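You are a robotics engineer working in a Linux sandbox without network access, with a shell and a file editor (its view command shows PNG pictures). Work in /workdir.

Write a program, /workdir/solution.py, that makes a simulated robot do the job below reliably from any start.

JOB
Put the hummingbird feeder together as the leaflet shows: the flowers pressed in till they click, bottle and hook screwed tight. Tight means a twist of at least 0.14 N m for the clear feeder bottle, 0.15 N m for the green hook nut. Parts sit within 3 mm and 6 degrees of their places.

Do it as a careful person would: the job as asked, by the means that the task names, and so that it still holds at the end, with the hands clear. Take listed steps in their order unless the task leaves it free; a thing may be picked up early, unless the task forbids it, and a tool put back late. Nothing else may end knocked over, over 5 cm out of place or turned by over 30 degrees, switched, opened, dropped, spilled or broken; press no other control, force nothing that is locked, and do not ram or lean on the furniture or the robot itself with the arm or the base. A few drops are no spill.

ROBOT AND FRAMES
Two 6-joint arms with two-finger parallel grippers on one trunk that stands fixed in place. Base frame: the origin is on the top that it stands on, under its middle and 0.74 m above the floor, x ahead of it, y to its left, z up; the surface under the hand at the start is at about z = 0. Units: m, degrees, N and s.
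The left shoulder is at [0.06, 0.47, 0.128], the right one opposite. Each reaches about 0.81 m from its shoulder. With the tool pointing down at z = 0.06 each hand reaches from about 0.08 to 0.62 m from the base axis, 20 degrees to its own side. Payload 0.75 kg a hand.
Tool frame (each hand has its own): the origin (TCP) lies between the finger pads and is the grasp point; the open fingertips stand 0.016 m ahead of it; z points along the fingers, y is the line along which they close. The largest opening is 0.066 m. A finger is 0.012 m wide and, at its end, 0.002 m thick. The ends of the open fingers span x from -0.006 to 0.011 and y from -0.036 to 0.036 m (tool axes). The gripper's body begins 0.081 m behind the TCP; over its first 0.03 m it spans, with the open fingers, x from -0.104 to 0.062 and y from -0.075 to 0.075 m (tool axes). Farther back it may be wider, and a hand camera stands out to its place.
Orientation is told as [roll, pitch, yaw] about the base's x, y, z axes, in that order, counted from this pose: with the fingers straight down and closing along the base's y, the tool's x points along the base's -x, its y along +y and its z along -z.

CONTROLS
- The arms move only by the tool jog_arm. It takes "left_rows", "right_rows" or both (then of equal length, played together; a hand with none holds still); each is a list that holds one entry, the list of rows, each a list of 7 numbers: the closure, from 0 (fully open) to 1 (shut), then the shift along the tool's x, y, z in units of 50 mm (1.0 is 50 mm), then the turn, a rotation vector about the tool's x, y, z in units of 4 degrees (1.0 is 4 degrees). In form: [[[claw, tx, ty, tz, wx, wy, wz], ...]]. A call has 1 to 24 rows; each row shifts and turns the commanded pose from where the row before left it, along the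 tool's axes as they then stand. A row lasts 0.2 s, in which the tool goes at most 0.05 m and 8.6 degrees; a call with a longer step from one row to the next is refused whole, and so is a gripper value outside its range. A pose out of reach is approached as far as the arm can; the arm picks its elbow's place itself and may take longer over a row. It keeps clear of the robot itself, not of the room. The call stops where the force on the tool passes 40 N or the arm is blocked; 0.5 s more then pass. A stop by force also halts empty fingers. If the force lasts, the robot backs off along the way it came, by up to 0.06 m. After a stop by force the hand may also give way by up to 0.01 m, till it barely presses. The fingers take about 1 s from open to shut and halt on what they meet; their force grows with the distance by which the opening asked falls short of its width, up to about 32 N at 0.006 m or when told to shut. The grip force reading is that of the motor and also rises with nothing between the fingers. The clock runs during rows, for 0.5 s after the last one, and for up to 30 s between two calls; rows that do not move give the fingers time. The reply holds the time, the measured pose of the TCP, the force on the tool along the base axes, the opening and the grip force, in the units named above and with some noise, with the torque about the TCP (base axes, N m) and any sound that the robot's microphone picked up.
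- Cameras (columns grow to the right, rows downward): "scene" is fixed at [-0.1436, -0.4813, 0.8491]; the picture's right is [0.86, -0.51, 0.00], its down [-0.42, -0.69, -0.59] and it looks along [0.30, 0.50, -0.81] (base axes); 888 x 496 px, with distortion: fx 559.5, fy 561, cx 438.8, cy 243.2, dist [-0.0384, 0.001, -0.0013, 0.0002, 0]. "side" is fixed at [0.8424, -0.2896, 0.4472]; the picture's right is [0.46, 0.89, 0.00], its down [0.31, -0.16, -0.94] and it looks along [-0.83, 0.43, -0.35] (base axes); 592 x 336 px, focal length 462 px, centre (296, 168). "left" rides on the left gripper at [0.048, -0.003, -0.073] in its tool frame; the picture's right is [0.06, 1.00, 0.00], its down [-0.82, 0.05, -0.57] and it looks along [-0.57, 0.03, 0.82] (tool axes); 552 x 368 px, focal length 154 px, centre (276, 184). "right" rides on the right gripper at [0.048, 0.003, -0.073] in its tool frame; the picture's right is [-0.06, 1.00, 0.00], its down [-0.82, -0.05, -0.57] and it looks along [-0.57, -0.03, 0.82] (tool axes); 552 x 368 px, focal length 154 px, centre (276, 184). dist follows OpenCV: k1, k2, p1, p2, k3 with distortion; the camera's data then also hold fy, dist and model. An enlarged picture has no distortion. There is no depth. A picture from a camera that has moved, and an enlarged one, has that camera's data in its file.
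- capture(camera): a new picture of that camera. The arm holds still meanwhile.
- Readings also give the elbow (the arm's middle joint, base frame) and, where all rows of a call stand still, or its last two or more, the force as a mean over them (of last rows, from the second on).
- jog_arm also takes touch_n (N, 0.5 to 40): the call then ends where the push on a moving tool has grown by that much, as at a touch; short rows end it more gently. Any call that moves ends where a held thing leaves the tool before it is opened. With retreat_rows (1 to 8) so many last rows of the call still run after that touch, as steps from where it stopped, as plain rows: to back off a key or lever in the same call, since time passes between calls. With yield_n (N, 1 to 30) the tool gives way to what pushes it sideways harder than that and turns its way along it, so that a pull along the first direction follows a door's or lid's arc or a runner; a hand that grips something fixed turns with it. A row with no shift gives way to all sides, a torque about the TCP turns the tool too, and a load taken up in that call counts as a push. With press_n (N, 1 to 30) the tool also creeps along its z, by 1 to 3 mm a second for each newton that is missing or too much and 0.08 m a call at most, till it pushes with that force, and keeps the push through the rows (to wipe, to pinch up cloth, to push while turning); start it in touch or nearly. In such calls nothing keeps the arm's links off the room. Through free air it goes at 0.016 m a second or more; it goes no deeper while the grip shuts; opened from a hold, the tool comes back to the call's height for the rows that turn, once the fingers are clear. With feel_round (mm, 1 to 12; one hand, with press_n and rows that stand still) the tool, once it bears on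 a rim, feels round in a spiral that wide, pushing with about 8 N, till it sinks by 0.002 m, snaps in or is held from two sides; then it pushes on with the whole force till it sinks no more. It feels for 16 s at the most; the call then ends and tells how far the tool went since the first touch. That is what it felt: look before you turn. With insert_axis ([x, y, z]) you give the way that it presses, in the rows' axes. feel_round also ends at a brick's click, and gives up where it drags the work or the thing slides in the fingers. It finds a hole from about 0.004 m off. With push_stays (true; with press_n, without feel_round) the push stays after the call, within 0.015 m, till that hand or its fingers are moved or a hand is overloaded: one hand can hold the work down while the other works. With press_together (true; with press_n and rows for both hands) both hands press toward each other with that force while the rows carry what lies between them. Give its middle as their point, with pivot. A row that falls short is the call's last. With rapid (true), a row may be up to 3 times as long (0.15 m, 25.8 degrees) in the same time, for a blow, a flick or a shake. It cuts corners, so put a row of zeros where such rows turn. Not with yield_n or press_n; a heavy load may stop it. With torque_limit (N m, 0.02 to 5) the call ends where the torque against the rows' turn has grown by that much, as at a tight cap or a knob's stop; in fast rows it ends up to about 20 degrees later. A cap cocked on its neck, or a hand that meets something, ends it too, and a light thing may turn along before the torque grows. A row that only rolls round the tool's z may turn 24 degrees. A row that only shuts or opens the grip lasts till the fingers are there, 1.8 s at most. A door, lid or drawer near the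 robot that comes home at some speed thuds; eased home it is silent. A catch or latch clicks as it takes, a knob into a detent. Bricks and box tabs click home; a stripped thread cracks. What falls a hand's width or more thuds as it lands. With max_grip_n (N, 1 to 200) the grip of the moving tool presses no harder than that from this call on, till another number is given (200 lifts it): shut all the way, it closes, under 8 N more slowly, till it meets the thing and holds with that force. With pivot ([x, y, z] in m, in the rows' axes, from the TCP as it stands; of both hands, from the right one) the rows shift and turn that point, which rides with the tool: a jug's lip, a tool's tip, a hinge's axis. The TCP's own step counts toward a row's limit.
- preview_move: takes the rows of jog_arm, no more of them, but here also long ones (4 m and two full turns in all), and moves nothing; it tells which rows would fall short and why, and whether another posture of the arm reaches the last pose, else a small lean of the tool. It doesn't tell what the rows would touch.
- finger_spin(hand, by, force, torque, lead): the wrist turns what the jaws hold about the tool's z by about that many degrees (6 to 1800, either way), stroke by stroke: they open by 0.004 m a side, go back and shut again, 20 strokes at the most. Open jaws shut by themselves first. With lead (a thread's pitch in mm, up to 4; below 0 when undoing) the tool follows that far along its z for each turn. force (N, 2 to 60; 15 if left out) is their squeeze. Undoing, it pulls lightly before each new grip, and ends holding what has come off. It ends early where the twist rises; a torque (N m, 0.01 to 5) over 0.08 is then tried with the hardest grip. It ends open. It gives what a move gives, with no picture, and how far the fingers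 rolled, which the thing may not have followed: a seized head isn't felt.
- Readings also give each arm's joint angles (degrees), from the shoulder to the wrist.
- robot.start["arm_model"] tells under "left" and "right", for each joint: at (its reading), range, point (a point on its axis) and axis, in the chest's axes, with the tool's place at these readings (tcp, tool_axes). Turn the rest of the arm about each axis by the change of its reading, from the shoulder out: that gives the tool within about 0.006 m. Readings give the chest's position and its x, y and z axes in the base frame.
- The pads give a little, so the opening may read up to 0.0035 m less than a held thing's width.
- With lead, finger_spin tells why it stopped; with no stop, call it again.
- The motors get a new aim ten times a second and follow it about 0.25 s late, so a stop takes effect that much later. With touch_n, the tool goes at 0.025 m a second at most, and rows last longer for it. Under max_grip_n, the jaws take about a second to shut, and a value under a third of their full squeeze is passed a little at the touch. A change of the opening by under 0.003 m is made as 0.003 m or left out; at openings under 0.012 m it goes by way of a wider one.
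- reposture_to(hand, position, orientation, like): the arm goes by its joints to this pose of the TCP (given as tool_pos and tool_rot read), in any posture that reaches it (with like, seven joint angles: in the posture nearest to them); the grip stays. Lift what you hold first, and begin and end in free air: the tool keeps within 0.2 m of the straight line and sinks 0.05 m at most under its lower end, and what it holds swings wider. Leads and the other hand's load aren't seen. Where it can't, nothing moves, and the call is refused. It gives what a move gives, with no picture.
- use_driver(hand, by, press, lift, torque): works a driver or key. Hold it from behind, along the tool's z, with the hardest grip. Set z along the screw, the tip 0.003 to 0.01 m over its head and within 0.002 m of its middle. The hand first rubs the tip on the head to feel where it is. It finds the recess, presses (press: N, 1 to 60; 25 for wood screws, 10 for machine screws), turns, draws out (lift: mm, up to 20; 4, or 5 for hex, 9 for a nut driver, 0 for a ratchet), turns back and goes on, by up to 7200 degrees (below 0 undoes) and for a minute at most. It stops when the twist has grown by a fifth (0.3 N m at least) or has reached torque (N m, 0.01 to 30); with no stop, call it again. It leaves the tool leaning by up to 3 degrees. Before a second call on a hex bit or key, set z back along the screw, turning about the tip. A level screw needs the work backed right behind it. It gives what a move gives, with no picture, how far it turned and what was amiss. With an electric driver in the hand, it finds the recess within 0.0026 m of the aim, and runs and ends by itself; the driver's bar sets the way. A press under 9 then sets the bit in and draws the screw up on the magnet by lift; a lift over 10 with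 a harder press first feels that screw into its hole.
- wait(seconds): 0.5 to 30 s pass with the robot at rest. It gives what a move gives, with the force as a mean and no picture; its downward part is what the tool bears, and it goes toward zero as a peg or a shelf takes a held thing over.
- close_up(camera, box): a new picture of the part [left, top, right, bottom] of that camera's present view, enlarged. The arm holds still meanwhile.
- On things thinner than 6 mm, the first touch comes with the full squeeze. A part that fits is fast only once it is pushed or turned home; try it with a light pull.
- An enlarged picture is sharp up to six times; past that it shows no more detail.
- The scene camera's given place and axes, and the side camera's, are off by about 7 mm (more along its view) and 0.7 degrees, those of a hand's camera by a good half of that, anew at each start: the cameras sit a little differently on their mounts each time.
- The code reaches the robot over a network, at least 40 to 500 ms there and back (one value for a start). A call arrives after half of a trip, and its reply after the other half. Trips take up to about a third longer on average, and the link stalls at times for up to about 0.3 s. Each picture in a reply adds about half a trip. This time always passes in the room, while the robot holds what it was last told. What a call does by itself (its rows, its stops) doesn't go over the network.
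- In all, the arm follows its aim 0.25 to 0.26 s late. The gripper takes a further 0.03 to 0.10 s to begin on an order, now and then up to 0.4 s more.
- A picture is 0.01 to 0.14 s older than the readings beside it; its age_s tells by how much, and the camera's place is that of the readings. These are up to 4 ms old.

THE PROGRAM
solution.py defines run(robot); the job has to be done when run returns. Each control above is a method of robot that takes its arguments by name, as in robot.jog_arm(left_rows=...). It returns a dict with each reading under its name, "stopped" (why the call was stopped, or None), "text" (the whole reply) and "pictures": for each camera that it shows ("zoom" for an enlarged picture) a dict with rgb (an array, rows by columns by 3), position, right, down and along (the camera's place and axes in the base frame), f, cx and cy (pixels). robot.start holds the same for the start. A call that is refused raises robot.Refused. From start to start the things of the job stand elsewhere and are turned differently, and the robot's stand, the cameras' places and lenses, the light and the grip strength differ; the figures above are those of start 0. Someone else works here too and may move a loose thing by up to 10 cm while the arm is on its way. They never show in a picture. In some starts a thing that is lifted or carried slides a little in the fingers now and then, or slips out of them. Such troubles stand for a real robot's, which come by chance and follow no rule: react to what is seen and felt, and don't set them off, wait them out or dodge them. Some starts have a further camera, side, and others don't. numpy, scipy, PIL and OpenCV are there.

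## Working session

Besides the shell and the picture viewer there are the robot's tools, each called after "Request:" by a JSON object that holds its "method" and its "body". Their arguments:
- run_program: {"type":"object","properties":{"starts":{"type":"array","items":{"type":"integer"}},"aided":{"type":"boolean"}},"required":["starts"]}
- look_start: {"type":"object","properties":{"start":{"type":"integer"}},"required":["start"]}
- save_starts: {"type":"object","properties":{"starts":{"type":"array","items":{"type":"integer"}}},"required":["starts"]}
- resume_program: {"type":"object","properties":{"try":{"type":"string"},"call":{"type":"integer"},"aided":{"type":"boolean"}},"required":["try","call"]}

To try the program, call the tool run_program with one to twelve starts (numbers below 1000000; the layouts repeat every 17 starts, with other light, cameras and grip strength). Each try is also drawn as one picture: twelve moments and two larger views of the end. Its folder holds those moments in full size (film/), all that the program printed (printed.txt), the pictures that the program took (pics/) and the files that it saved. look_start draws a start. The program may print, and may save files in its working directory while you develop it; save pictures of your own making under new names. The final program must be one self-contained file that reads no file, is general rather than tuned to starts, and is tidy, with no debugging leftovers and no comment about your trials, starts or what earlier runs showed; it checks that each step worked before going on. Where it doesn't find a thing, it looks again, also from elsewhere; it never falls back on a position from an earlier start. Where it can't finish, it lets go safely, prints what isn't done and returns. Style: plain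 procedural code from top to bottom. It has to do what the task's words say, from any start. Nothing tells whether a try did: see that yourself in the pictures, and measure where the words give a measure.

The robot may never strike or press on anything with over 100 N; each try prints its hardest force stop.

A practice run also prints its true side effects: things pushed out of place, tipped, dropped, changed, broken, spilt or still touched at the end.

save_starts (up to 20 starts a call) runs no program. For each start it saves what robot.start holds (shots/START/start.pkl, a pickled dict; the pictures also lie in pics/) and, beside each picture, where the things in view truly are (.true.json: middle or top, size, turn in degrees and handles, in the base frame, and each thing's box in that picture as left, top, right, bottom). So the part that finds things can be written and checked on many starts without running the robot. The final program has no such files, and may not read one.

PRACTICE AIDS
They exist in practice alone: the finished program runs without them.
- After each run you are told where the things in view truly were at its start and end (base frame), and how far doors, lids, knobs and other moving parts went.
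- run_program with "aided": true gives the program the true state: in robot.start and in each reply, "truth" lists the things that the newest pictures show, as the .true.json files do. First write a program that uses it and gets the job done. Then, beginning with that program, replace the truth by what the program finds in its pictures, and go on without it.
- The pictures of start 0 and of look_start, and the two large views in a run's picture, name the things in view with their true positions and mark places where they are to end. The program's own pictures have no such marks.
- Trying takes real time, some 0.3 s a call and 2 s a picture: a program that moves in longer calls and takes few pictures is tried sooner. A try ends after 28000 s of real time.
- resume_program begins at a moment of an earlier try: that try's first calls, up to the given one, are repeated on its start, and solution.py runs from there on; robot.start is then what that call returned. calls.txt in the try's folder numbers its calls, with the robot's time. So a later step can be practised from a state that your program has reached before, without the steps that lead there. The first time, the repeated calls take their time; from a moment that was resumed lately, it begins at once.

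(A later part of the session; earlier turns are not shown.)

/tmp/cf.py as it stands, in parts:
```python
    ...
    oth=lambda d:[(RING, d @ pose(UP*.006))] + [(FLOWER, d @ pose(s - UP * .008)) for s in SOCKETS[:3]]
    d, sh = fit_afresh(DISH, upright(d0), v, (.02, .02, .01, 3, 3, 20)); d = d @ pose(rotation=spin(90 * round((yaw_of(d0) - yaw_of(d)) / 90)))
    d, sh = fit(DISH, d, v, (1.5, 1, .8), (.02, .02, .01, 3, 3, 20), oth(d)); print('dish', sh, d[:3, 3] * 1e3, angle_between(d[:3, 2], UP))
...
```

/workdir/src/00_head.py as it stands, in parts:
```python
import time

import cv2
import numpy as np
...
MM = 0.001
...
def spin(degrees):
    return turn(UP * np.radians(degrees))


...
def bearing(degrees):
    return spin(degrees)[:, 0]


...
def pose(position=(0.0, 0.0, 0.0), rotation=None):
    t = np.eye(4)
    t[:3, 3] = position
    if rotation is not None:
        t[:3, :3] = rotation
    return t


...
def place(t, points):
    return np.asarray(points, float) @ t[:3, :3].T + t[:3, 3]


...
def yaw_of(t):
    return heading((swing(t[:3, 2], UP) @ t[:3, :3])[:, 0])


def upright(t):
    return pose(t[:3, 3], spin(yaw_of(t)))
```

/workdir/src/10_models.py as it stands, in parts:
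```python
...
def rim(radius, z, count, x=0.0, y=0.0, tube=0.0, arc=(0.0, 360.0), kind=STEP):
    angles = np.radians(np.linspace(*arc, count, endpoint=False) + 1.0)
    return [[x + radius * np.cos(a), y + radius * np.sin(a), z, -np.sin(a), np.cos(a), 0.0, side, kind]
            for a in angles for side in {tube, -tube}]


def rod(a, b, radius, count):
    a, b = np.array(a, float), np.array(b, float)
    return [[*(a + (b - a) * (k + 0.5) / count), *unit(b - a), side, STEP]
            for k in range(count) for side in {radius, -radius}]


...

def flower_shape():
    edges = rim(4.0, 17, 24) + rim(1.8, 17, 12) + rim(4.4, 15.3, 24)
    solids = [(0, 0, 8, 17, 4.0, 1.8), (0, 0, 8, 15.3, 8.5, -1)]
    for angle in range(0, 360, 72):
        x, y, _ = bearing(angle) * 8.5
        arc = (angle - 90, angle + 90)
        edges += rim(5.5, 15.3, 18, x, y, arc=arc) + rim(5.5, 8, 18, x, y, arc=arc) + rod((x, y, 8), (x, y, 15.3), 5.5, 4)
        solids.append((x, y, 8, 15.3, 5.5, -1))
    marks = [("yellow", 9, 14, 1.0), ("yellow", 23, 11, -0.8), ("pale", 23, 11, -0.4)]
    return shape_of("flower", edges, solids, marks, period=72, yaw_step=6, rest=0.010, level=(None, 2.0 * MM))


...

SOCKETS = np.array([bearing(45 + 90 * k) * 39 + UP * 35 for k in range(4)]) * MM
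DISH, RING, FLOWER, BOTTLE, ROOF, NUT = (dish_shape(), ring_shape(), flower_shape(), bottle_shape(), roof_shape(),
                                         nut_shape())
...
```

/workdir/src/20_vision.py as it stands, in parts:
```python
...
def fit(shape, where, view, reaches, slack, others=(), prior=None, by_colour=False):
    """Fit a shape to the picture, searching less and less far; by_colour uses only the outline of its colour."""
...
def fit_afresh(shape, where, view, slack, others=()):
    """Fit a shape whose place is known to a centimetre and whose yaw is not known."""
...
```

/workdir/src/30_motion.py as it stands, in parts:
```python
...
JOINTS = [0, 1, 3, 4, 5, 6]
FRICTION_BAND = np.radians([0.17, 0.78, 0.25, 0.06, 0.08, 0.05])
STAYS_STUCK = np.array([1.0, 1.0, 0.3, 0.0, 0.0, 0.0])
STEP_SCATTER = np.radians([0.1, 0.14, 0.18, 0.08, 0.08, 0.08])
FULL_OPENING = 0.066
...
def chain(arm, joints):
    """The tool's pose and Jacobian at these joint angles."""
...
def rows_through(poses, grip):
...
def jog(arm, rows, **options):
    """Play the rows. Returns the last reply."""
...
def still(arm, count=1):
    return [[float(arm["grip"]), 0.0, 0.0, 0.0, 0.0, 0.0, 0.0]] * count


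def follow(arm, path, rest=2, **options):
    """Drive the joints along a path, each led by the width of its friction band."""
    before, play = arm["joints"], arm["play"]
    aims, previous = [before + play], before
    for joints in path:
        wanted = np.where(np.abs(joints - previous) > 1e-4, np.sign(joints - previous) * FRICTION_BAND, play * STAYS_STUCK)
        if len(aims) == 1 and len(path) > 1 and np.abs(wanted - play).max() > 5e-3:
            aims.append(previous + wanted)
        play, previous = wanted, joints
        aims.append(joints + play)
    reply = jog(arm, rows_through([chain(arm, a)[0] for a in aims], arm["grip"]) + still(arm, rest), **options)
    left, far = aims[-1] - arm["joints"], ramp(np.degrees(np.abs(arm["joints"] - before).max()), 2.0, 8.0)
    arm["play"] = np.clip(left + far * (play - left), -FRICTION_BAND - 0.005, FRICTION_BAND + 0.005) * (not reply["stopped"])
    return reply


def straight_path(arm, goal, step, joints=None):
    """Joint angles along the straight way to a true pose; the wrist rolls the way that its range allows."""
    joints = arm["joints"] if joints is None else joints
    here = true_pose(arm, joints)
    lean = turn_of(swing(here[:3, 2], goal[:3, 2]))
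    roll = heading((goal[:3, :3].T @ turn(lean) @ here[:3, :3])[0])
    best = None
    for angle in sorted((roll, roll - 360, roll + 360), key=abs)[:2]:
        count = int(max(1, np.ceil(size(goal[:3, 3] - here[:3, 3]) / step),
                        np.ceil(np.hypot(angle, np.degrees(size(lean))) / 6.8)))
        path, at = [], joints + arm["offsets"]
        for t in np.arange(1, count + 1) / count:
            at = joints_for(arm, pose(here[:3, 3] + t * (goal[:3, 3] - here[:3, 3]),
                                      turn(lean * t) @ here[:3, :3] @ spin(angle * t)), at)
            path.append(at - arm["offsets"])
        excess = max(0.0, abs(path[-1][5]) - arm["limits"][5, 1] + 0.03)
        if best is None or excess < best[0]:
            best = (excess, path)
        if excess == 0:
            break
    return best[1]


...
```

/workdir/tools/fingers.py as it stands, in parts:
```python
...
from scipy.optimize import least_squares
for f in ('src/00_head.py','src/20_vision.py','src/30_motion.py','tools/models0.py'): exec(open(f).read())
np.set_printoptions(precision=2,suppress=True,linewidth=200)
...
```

View /workdir/pics/a.png

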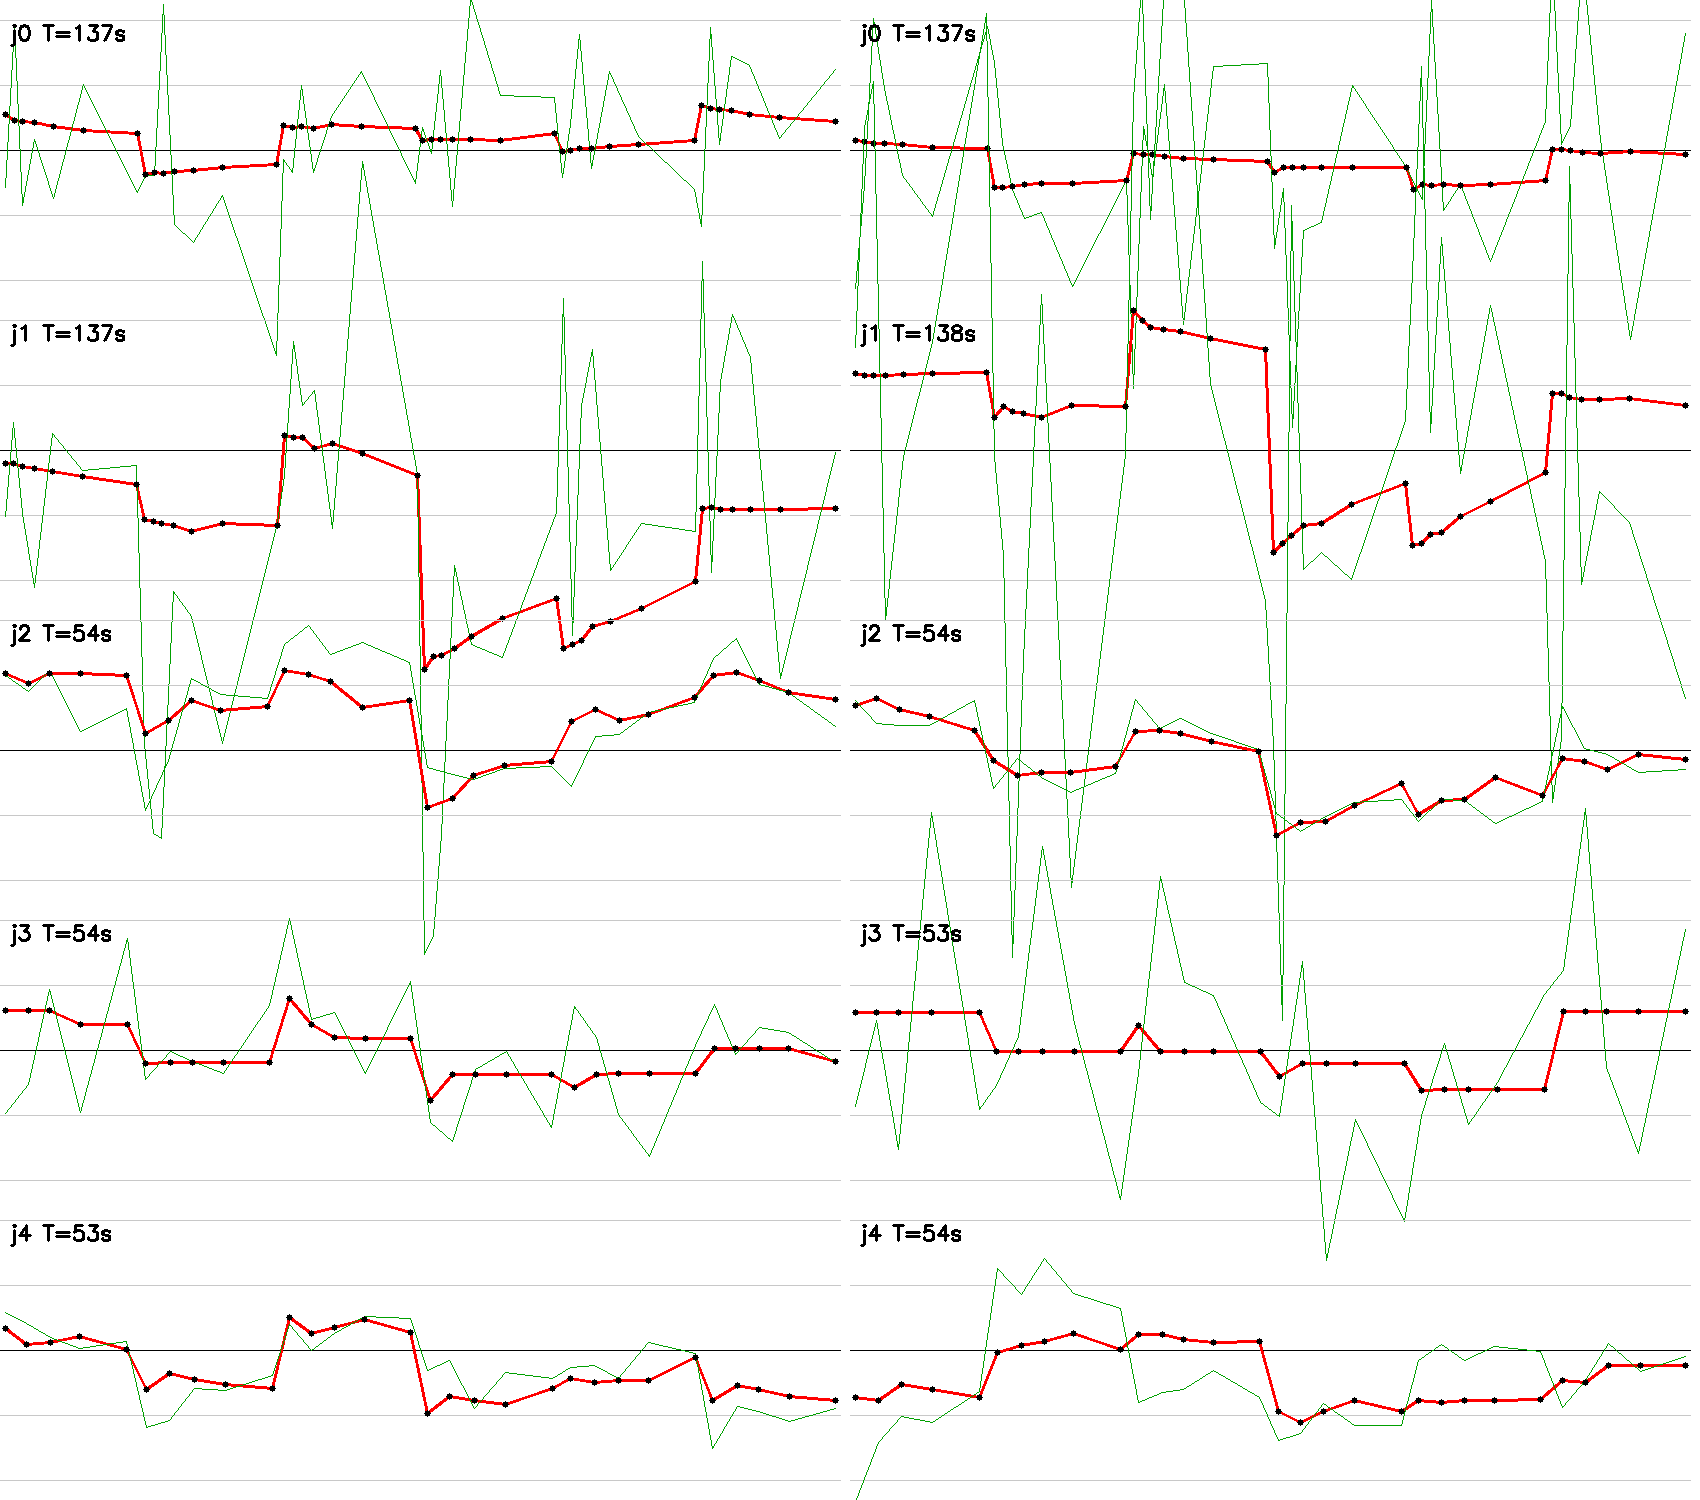

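```bash
cd /workdir && python3 - <<'EOF'
import pickle,numpy as np,cv2
np.set_printoptions(precision=2,suppress=True,linewidth=200)
L=pickle.load(open('/workdir/runs/010_start0/log.pkl','rb'))
n=len(L)//2
for half in (0,1):
    S=L[half*n:(half+1)*n]
    u=np.array([e['q']-e['aim'] for e in S]); J=S[0]['J']; rad=-J[:3,4].copy(); rad[2]=0; rad/=np.linalg.norm(rad); tan=np.cross([0,0,1],rad)
    print('mm/deg radial',rad@J[:3]*17.45,'tang',tan@J[:3]*17.45,'z',J[2]*17.45)
    for j in (0,1,3):
        m=np.array([e['tag'][0]==j for e in S]); r=(u[m][:,[2,4]]@(rad@J[:3])[[2,4]])*1e3
        print('while j',j,'radial by j2+j4', ' '.join('%.1f'%x for x in r-r.mean()))
    m=np.array([e['tag'][0]==1 for e in S]); print('j2',' '.join('%.2f'%x for x in np.degrees(u[m,2]))); print('j4',' '.join('%.2f'%x for x in np.degrees(u[m,4])))
    r=(u[m][:,[0,3]]@(tan@J[:3])[[0,3]])*1e3; print('tang',' '.join('%.1f'%x for x in r-r.mean()))
EOF
```

```text
mm/deg radial [ 0.05 -0.45 -4.43 -0.   -3.48  0.  ] tang [ 8.66  0.    0.01  3.43  0.   -0.  ] z [ 0.   -8.66 -5.11 -0.03  0.04 -0.  ]
while j 0 radial by j2+j4 -0.9 -0.9 -0.8 -0.7 -0.9 -0.8 -0.7 -0.6 -0.6 -0.5 -0.5 -0.4 0.0 0.1 0.1 0.1 0.0 0.1 0.1 0.2 0.3 0.1 0.1 0.2 0.2 0.2 0.4 0.4 0.4 0.4 0.3 0.3 0.4 0.4 0.3 0.9 0.8 0.5 0.4 0.4 0.2 0.0
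while j 1 radial by j2+j4 -0.7 -0.7 -0.6 -0.5 -0.4 -0.2 0.1 -0.8 -0.7 -0.6 -0.5 -0.2 -0.1 -0.0 0.3 0.3 0.3 0.3 0.1 0.0 0.4 -0.0 -0.1 -0.0 0.1 0.2 0.1 0.3 0.8 0.7 0.6 0.4 0.3 0.2 0.2 0.0 0.0 0.1 0.1 0.1 0.1 0.1
while j 3 radial by j2+j4 0.6 0.4 0.3 0.2 0.3 0.3 0.3 0.3 0.2 0.2 -0.7 -0.9 -0.8 -0.7 -0.6 -0.6 -0.3 -0.3 -0.2 0.0 0.5 0.3 0.3 0.3 0.2 0.2 0.1 0.1 0.0 0.0
j2 -0.06 -0.06 -0.09 -0.12 -0.14 -0.20 -0.26 -0.20 -0.27 -0.31 -0.38 -0.48 -0.41 -0.47 -0.43 -0.39 -0.37 -0.46 -0.35 -0.38 -0.50 -0.49 -0.42 -0.52 -0.51 -0.58 -0.54 -0.61 -0.50 -0.49 -0.47 -0.33 -0.35 -0.29 -0.22 -0.29 -0.30 -0.33 -0.35 -0.36 -0.36 -0.37
j4 -0.05 -0.05 -0.03 -0.02 -0.02 -0.01 -0.02 0.16 0.21 0.25 0.29 0.35 0.24 0.29 0.15 0.09 0.07 0.17 0.10 0.15 0.20 0.31 0.24 0.35 0.29 0.35 0.34 0.37 0.08 0.09 0.11 -0.02 0.03 -0.03 -0.09 0.05 0.06 0.08 0.09 0.12 0.12 0.13
tang -1.1 -1.1 -1.1 -0.9 -0.9 -0.8 -0.5 -0.4 -0.4 -0.3 -0.3 -0.5 -0.5 -0.4 -0.4 -0.4 -0.4 -0.3 -0.2 -0.1 0.0 0.5 0.5 0.6 0.7 0.4 0.3 0.2 0.5 0.5 0.6 0.6 0.6 0.6 0.6 0.4 0.4 0.5 0.5 0.5 0.5 0.6
mm/deg radial [-0.    1.42 -2.94  0.   -3.48 -0.  ] tang [ 8.35 -0.    0.    3.47  0.   -0.  ] z [ 0.   -8.35 -5.28  0.   -0.07 -0.  ]
while j 0 radial by j2+j4 -0.1 0.0 0.0 0.1 -0.1 -0.0 -0.0 -0.0 -0.0 0.1 0.1 0.2 0.2 0.3 -0.1 -0.1 -0.1 0.1 0.1 0.1 0.2 -0.1 -0.1 -0.1 -0.1 -0.0 -0.0 -0.0 -0.0 -0.0 -0.2 -0.2 -0.3 -0.3 -0.5 0.3 0.3 0.2 0.1 0.1 0.0 -0.1
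while j 1 radial by j2+j4 0.1 0.2 0.2 0.2 0.2 0.1 0.2 -0.4 -0.3 -0.3 -0.2 -0.2 -0.1 -0.1 0.1 -0.0 0.2 0.2 -0.0 0.2 0.2 -0.5 -0.1 0.1 0.2 0.4 0.3 0.4 0.1 -0.0 0.1 0.0 -0.0 -0.1 -0.1 -0.2 -0.2 -0.1 -0.1 -0.1 -0.1 -0.3
while j 3 radial by j2+j4 0.1 0.1 0.1 0.2 0.2 0.2 0.1 0.1 0.1 0.0 -0.4 -0.4 -0.4 -0.3 -0.4 -0.1 -0.1 -0.0 -0.0 -0.0 0.3 0.2 0.2 0.2 -0.0 -0.0 0.0 0.0 0.0 0.0
j2 0.19 0.19 0.19 0.21 0.24 0.27 0.30 0.23 0.32 0.23 0.15 0.07 0.17 0.09 0.10 0.03 -0.01 0.04 0.13 0.14 0.23 -0.21 -0.18 -0.18 -0.14 -0.24 -0.14 -0.18 -0.07 -0.11 -0.09 -0.13 -0.01 -0.08 0.01 -0.01 -0.04 -0.13 -0.21 -0.21 -0.16 -0.19
j4 -0.10 -0.11 -0.11 -0.13 -0.15 -0.18 -0.20 0.03 -0.08 -0.02 0.03 0.09 -0.01 0.05 -0.02 0.07 0.06 -0.01 -0.01 -0.08 -0.15 0.42 0.26 0.22 0.17 0.17 0.12 0.13 0.14 0.20 0.14 0.20 0.11 0.19 0.12 0.15 0.17 0.23 0.30 0.30 0.26 0.33
tang -0.5 -0.4 -0.4 -0.4 -0.3 -0.2 -0.2 -0.1 -0.1 -0.2 0.0 0.0 -0.1 -0.2 -0.4 -0.4 -0.6 -0.6 -0.4 -0.2 -0.2 -0.2 -0.2 0.1 0.2 -0.0 0.0 0.1 0.7 0.8 0.6 0.7 0.6 0.3 0.5 0.4 0.4 0.3 0.2 0.2 0.2 0.2
```

```bash
cd /workdir && python3 - <<'EOF'
import re
s=open('src/10_models.py').read()
s=s.replace('''SOCKETS = np.array(''','''def joined(base, part, seat):
    """The shape of a base with a part fixed upright on it."""
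    edges, solids = part["edges"].copy(), part["solids"].copy()
    edges[:, :3], edges[:, 3:6] = place(seat, edges[:, :3]), edges[:, 3:6] @ seat[:3, :3].T
    solids[:, :3], solids[:, 3] = place(seat, solids[:, :3]), solids[:, 3] + seat[2, 3]
    return {**base, "edges": np.vstack([base["edges"], edges]), "solids": np.vstack([base["solids"], solids])}


SOCKETS = np.array(''')
open('src/10_models.py','w').write(s)
s=open('/tmp/cf.py').read()
s=s.replace('''d, sh = fit_afresh(DISH, upright(d0), v, (.02, .02, .01, 3, 3, 20)); d = d @ pose(rotation=spin(90 * round((yaw_of(d0) - yaw_of(d)) / 90)))''','''d = fit(DISH, upright(d0) @ pose(rotation=spin(-7)), v, (5, 2.5, 1.2), (.02, .02, .01, 3, 3, 20), oth(d0))[0]''')
open('/tmp/cf.py','w').write(s)
EOF
python3 /tmp/cf.py
```

```text
dish 0.7844311377245509 [163.14  44.15  -0.03] 0.5579999144485082
0 0 0.740909090909091 fixed-z offset [ 0.14 -0.44  0.01] old model free [-0.22  0.32  2.41]
0 1 0.7420814479638009 fixed-z offset [-0.06 -0.4   0.  ] old model free [0.42 0.48 2.72]
0 2 0.5741626794258373 fixed-z offset [-0.21 -0.79 -0.  ] old model free [0.44 1.37 3.04]
dish 0.8018575851393189 [163.05  44.4    0.32] 0.7497216678232282
1 0 0.7363636363636363 fixed-z offset [-0.57  0.27  0.  ] old model free [ 0.36 -0.36  2.61]
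1 1 0.6507177033492823 fixed-z offset [-0.89  0.23 -0.  ] old model free [ 0.71 -0.28  2.15]
1 2 0.6476190476190476 fixed-z offset [-0.78 -0.05 -0.  ] old model free [1.07 0.3  2.47]
{'ro': 4.01, 'zo': 18.36, 'ri': 1.87, 'rb': 4.48, 'zt': 17.2, 'd': 8.25, 'r': 5.77, 'zs': 16.52, 'zb': 8.49}
sd [0.08 0.25 0.12 0.09 0.31 0.11 0.08 0.23 0.29]
0.98 [-0.01 -0.07  0.  ] free [ 0.01 -0.13 -0.12]
0.95 [ 0.05 -0.02  0.  ] free [0.09 0.03 0.17]
0.94 [ 0.01 -0.    0.  ] free [0.09 0.24 0.35]
0.95 [-0.12 -0.    0.  ] free [-0.14 -0.02  0.05]
0.93 [-0.02 -0.04 -0.  ] free [-0.34  0.05 -0.39]
0.96 [ 0.07  0.08 -0.01] free [ 0.02  0.08 -0.08]
```

```bash
cd /workdir && python3 - <<'EOF'
def sub(path, a, b, count=1):
    s = open(path).read(); assert a in s, (path, a[:60]); open(path, 'w').write(s.replace(a, b, count))
def between(path, a, b, new):
    s = open(path).read(); i = s.index(a); j = s.index(b, i) if b else len(s); open(path, 'w').write(s[:i] + new + s[j:])
sub('src/00_head.py', 'import time\n\n', '')
between('src/10_models.py', 'def flower_shape', '    marks = [("yellow"', '''def flower_shape():
    edges = rim(4.0, 18.4, 24) + rim(1.85, 18.4, 12) + rim(4.5, 17.2, 24)
    solids = [(0, 0, 8, 18.4, 4.0, 1.85), (0, 0, 8, 17.2, 8.5, -1)]
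    for angle in range(0, 360, 72):
        x, y, _ = bearing(angle) * 8.25
        arc = (angle - 90, angle + 90)
        edges += rim(5.77, 16.5, 18, x, y, arc=arc) + rim(5.77, 8.5, 18, x, y, arc=arc) + rod((x, y, 8), (x, y, 15), 5.77, 4)
        solids.append((x, y, 8.5, 16.5, 5.77, -1))
''')
sub('src/30_motion.py', '''FRICTION_BAND = np.radians([0.17, 0.78, 0.25, 0.06, 0.08, 0.05])
STAYS_STUCK = np.array([1.0, 1.0, 0.3, 0.0, 0.0, 0.0])
''', '''SHOULDER, ROLL = 1, 5
FRICTION_LAG = np.radians([0.12, 0.82, 0.28, 0.14, 0.16, 0.1])
''')
between('src/30_motion.py', 'def follow', 'def straight_path', '''def follow(arm, path, rest=2, **options):
    """Drive the joints along a path, each led by as much as its friction makes it lag."""
    before, play = arm["joints"], arm["play"]
    aims, previous = [before + play], before
    for joints in path:
        wanted = np.where(np.abs(joints - previous) > 1e-4, np.sign(joints - previous) * FRICTION_LAG, play)
        if len(aims) == 1 and len(path) > 1 and np.abs(wanted - play).max() > 5e-3:
            aims.append(previous + wanted)
        play, previous = wanted, joints
        aims.append(joints + play)
    reply = jog(arm, rows_through([chain(arm, a)[0] for a in aims], arm["grip"]) + still(arm, rest), **options)
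    asked, went = previous - before, arm["joints"] - before
    slid = (np.abs(asked) > 1e-4) & (went * np.sign(asked) > np.radians(0.12)) | (np.abs(went[:ROLL]).max() > 0.05)
    arm["aim"] = aims[-1]
    arm["play"] = np.clip(np.where(slid, play, aims[-1] - arm["joints"]), -FRICTION_LAG, FRICTION_LAG) * (not reply["stopped"])
    return reply


def sink(arm, depth, roll=0.0, advance=0.0, **options):
    """Aim that far below the hand's place by the shoulder alone, so that it presses without straying sideways.

    The wrist may then roll clockwise by so many degrees while the aim advances further.
    """
    jacobian = chain(arm, arm["joints"] + arm["offsets"])[1]
    down, clockwise = np.eye(6)[SHOULDER] / -jacobian[2, SHOULDER], np.eye(6)[ROLL] * -np.sign(jacobian[5, ROLL])
    parts, turns = int(abs(depth) / (1.5 * MM)) + 1, int(np.ceil(abs(roll) / 8.0))
    path = [arm["joints"] + down * depth * (k + 1) / parts for k in range(parts)] if not arm["pressing"] else []
    start = arm["joints"] + down * depth
    path += [start] + [start + (down * advance + clockwise * np.radians(roll)) * (k + 1) / turns for k in range(turns)]
    reply = follow(arm, path, **options)
    if not reply["stopped"]:
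        arm["play"][SHOULDER] = arm["aim"][SHOULDER] - arm["joints"][SHOULDER]
    return reply


''')
EOF
grep -n "moved" runs/008_start0/log.txt | grep dish | sed -n 1,45p | cut -c1-110
```

```text
6:[13 19s] v4 fit dish 0.48 moved [5.1 0.5 0.6] [ 0.6 -2.9 -5.5] at [163.1   3.5   0.6] tilt 3.0
7:[13 19s] v4 fit dish 0.94 moved [ 0.1 -0.1 -1.1] [-1.3  0.7 -0.7] at [162.9   3.1   0.1] tilt 1.7
25:[39 65s] v12 fit dish 0.88 moved [-0.3  1.3 -0.5] [ 0.4  0.  -0.1] at [167.2  15.2  -0.4] tilt 0.4
29:[42 70s] v13 fit dish 0.87 moved [-0.   0.1  0.2] [ 0.1  0.  -0.1] at [167.6  13.3   0.3] tilt 0.1
33:[45 74s] v14 fit dish 0.89 moved [ 0.   0.  -0.3] [-0.1  0.   0. ] at [167.7  13.   -0.2] tilt 0.1
37:[47 76s] v15 fit dish 0.93 moved [-0.2  0.2  0. ] [-0.   0.1 -0. ] at [167.6  13.3  -0.1] tilt 0.2
41:[49 79s] v16 fit dish 0.92 moved [-0.1 -0.2  0.1] [-0.  -0.1  0.1] at [167.6  13.2   0.1] tilt 0.1
45:[51 81s] v17 fit dish 0.92 moved [-0.2  0.1 -0. ] [ 0. -0.  0.] at [167.5  13.4   0. ] tilt 0.0
50:[57 96s] v19 fit dish 0.88 moved [ 2.5  0.9 -6.6] [ 0.6 -3.5 -8.3] at [178.9  23.3  -6.6] tilt 3.6
51:[57 96s] v19 fit dish 0.88 moved [ 1.1  0.8 -2.9] [ 0.3 -3.5 -1.4] at [178.9  23.3  -6.6] tilt 3.6
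73:[81 134s] v29 fit dish 0.87 moved [ 1.7  2.1 -1.4] [-0.1 -0.1 -0.3] at [155.5  20.2  -0.8] tilt 0.2
77:[84 138s] v30 fit dish 0.89 moved [ 0.6 -0.2 -0.2] [-0. -0.  0.] at [155.4  20.3  -0.2] tilt 0.0
81:[87 142s] v31 fit dish 0.87 moved [-0.2 -0.   0.2] [-0. -0. -0.] at [155.1  20.3   0.1] tilt 0.1
85:[91 148s] v32 fit dish 0.89 moved [ 0.2  0.1 -0.2] [ 0. -0.  0.] at [155.2  20.6  -0.2] tilt 0.1
89:[93 150s] v33 fit dish 0.88 moved [0.9 0.6 0.2] [-0.   0.   0.4] at [156.1  21.2   0.1] tilt 0.0
93:[95 155s] v34 fit dish 0.89 moved [ 2.9  5.  -0.3] [-0.  0.  1.] at [159.   26.2  -0.2] tilt 0.0
112:[119 194s] v42 fit dish 0.90 moved [-1.  -1.  -1.4] [-0.2  0.1  0.1] at [158.   25.3  -1.5] tilt 0.3
116:[122 199s] v43 fit dish 0.91 moved [ 0.3 -0.5 -0.2] [-0.2 -0.3 -0. ] at [158.7  25.5  -0.3] tilt 0.3
120:[127 206s] v44 fit dish 0.94 moved [-0.   0.1 -0. ] [0.  0.1 0. ] at [158.2  26.1  -0.1] tilt 0.1
124:[130 210s] v45 fit dish 0.93 moved [ 0.  -0.1 -0.1] [ 0.   0.1 -0. ] at [158.1  26.2  -0.1] tilt 0.0
128:[132 212s] v46 fit dish 0.91 moved [0.1 0.2 0.1] [-0. -0. -0.] at [158.2  26.4   0. ] tilt 0.1
132:[134 222s] v47 fit dish 0.34 moved [-0.   3.5  1.5] [ 0.6 -0.3 -1.4] at [158.1  30.    1.5] tilt 0.6
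133:[134 222s] v47 fit dish 0.57 moved [-1.5  1.1  0.2] [0.3 0.6 2.5] at [161.2  29.5  -0.6] tilt 0.7
152:[158 260s] v55 fit dish 0.86 moved [-3.   2.2 -2. ] [-0.  -0.4  4.9] at [159.3  31.1  -2.3] tilt 0.2
156:[161 264s] v56 fit dish 0.94 moved [ 0.3  0.  -0.5] [-0.  -0.1 -0. ] at [160.1  30.1  -0.5] tilt 0.1
160:[166 271s] v57 fit dish 0.92 moved [ 0.2 -0.   0.1] [ 0.1 -0.1  0.1] at [160.1  29.8  -0.2] tilt 0.2
164:[168 274s] v58 fit dish 0.91 moved [0.1 0.4 0.4] [ 0.  -0.1 -0. ] at [159.9  29.8   0.3] tilt 0.2
168:[170 276s] v59 fit dish 0.92 moved [ 0.3 -0.5 -0.1] [ 0. -0. -0.] at [160.   29.2   0.1] tilt 0.2
172:[172 281s] v60 fit dish 0.34 moved [0.6 2.5 2.2] [-0.  -0.2 -0.8] at [160.5  31.5   2.3] tilt 0.3
173:[172 281s] v60 fit dish 0.83 moved [-0.4 -0.9  0.5] [ 0.6 -0.8  2.4] at [162.8  36.2   0.1] tilt 0.9
192:[193 313s] v68 fit dish 0.81 moved [-0.9 -0.7 -0.1] [ 0.1 -0.1  0.2] at [161.5  35.4  -0.2] tilt 0.8
196:[196 318s] v69 fit dish 0.87 moved [ 0.6 -0.5 -0.7] [-0.3  0.2 -0.2] at [159.4  32.4  -0.8] tilt 0.2
200:[201 325s] v70 fit dish 0.87 moved [ 0.3  0.  -0.1] [-0.4  0.3  5.1] at [160.   33.1  -0.3] tilt 0.6
204:[206 332s] v71 fit dish 0.84 moved [ 0.   0.1 -0. ] [-0.1  0.1  3.9] at [160.6  34.1  -0.1] tilt 0.5
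208:[209 336s] v72 fit dish 0.85 moved [ 0.  -0.1  0.1] [-0.   0.1 -0.9] at [161.1  34.6   0.1] tilt 0.4
212:[211 338s] v73 fit dish 0.84 moved [0.6 1.9 0.1] [ 0.1 -0.   3.1] at [162.1  37.    0.3] tilt 0.3
216:[213 356s] v74 fit dish 0.36 moved [0.6 2.9 0.4] [-0.6  0.1  7.7] at [163.   40.2   0.6] tilt 0.8
217:[213 356s] v74 fit dish 0.80 moved [ 0.1  0.1 -0. ] [-0.2  0.2 -4.2] at [164.5  44.   -0.1] tilt 0.3
```

```bash
cd /workdir && sed -n 1,16p src/30_motion.py && sed -n '/^def follow/,/^def straight_path/p' src/30_motion.py && sed -n '/^def flower_shape/,/^def bottle/p' src/10_models.py && head -5 src/00_head.py
```

```text
# ---------------------------------------------------------------- arms

JOINTS = [0, 1, 3, 4, 5, 6]
SHOULDER, ROLL = 1, 5
FRICTION_LAG = np.radians([0.12, 0.82, 0.28, 0.14, 0.16, 0.1])
STEP_SCATTER = np.radians([0.1, 0.14, 0.18, 0.08, 0.08, 0.08])
FULL_OPENING = 0.066
TIP = 0.016


class Trouble(Exception):
    """A step did not work."""


def new_arm(robot, hand):
def follow(arm, path, rest=2, **options):
    """Drive the joints along a path, each led by as much as its friction makes it lag."""
    before, play = arm["joints"], arm["play"]
    aims, previous = [before + play], before
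    for joints in path:
        wanted = np.where(np.abs(joints - previous) > 1e-4, np.sign(joints - previous) * FRICTION_LAG, play)
        if len(aims) == 1 and len(path) > 1 and np.abs(wanted - play).max() > 5e-3:
            aims.append(previous + wanted)
        play, previous = wanted, joints
        aims.append(joints + play)
    reply = jog(arm, rows_through([chain(arm, a)[0] for a in aims], arm["grip"]) + still(arm, rest), **options)
    asked, went = previous - before, arm["joints"] - before
    slid = (np.abs(asked) > 1e-4) & (went * np.sign(asked) > np.radians(0.12)) | (np.abs(went[:ROLL]).max() > 0.05)
    arm["aim"] = aims[-1]
    arm["play"] = np.clip(np.where(slid, play, aims[-1] - arm["joints"]), -FRICTION_LAG, FRICTION_LAG) * (not reply["stopped"])
    return reply


def sink(arm, depth, roll=0.0, advance=0.0, **options):
    """Aim that far below the hand's place by the shoulder alone, so that it presses without straying sideways.

    The wrist may then roll clockwise by so many degrees while the aim advances further.
    """
    jacobian = chain(arm, arm["joints"] + arm["offsets"])[1]
    down, clockwise = np.eye(6)[SHOULDER] / -jacobian[2, SHOULDER], np.eye(6)[ROLL] * -np.sign(jacobian[5, ROLL])
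    parts, turns = int(abs(depth) / (1.5 * MM)) + 1, int(np.ceil(abs(roll) / 8.0))
    path = [arm["joints"] + down * depth * (k + 1) / parts for k in range(parts)] if not arm["pressing"] else []
    start = arm["joints"] + down * depth
    path += [start] + [start + (down * advance + clockwise * np.radians(roll)) * (k + 1) / turns for k in range(turns)]
    reply = follow(arm, path, **options)
    if not reply["stopped"]:
        arm["play"][SHOULDER] = arm["aim"][SHOULDER] - arm["joints"][SHOULDER]
    return reply


def straight_path(arm, goal, step, joints=None):
def flower_shape():
    edges = rim(4.0, 18.4, 24) + rim(1.85, 18.4, 12) + rim(4.5, 17.2, 24)
    solids = [(0, 0, 8, 18.4, 4.0, 1.85), (0, 0, 8, 17.2, 8.5, -1)]
    for angle in range(0, 360, 72):
        x, y, _ = bearing(angle) * 8.25
        arc = (angle - 90, angle + 90)
        edges += rim(5.77, 16.5, 18, x, y, arc=arc) + rim(5.77, 8.5, 18, x, y, arc=arc) + rod((x, y, 8), (x, y, 15), 5.77, 4)
        solids.append((x, y, 8.5, 16.5, 5.77, -1))
    marks = [("yellow", 9, 14, 1.0), ("yellow", 23, 11, -0.8), ("pale", 23, 11, -0.4)]
    return shape_of("flower", edges, solids, marks, period=72, yaw_step=6, rest=0.010, level=(None, 2.0 * MM))


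def bottle_shape():
import cv2
import numpy as np
from scipy.spatial.transform import Rotation

MM = 0.001
```

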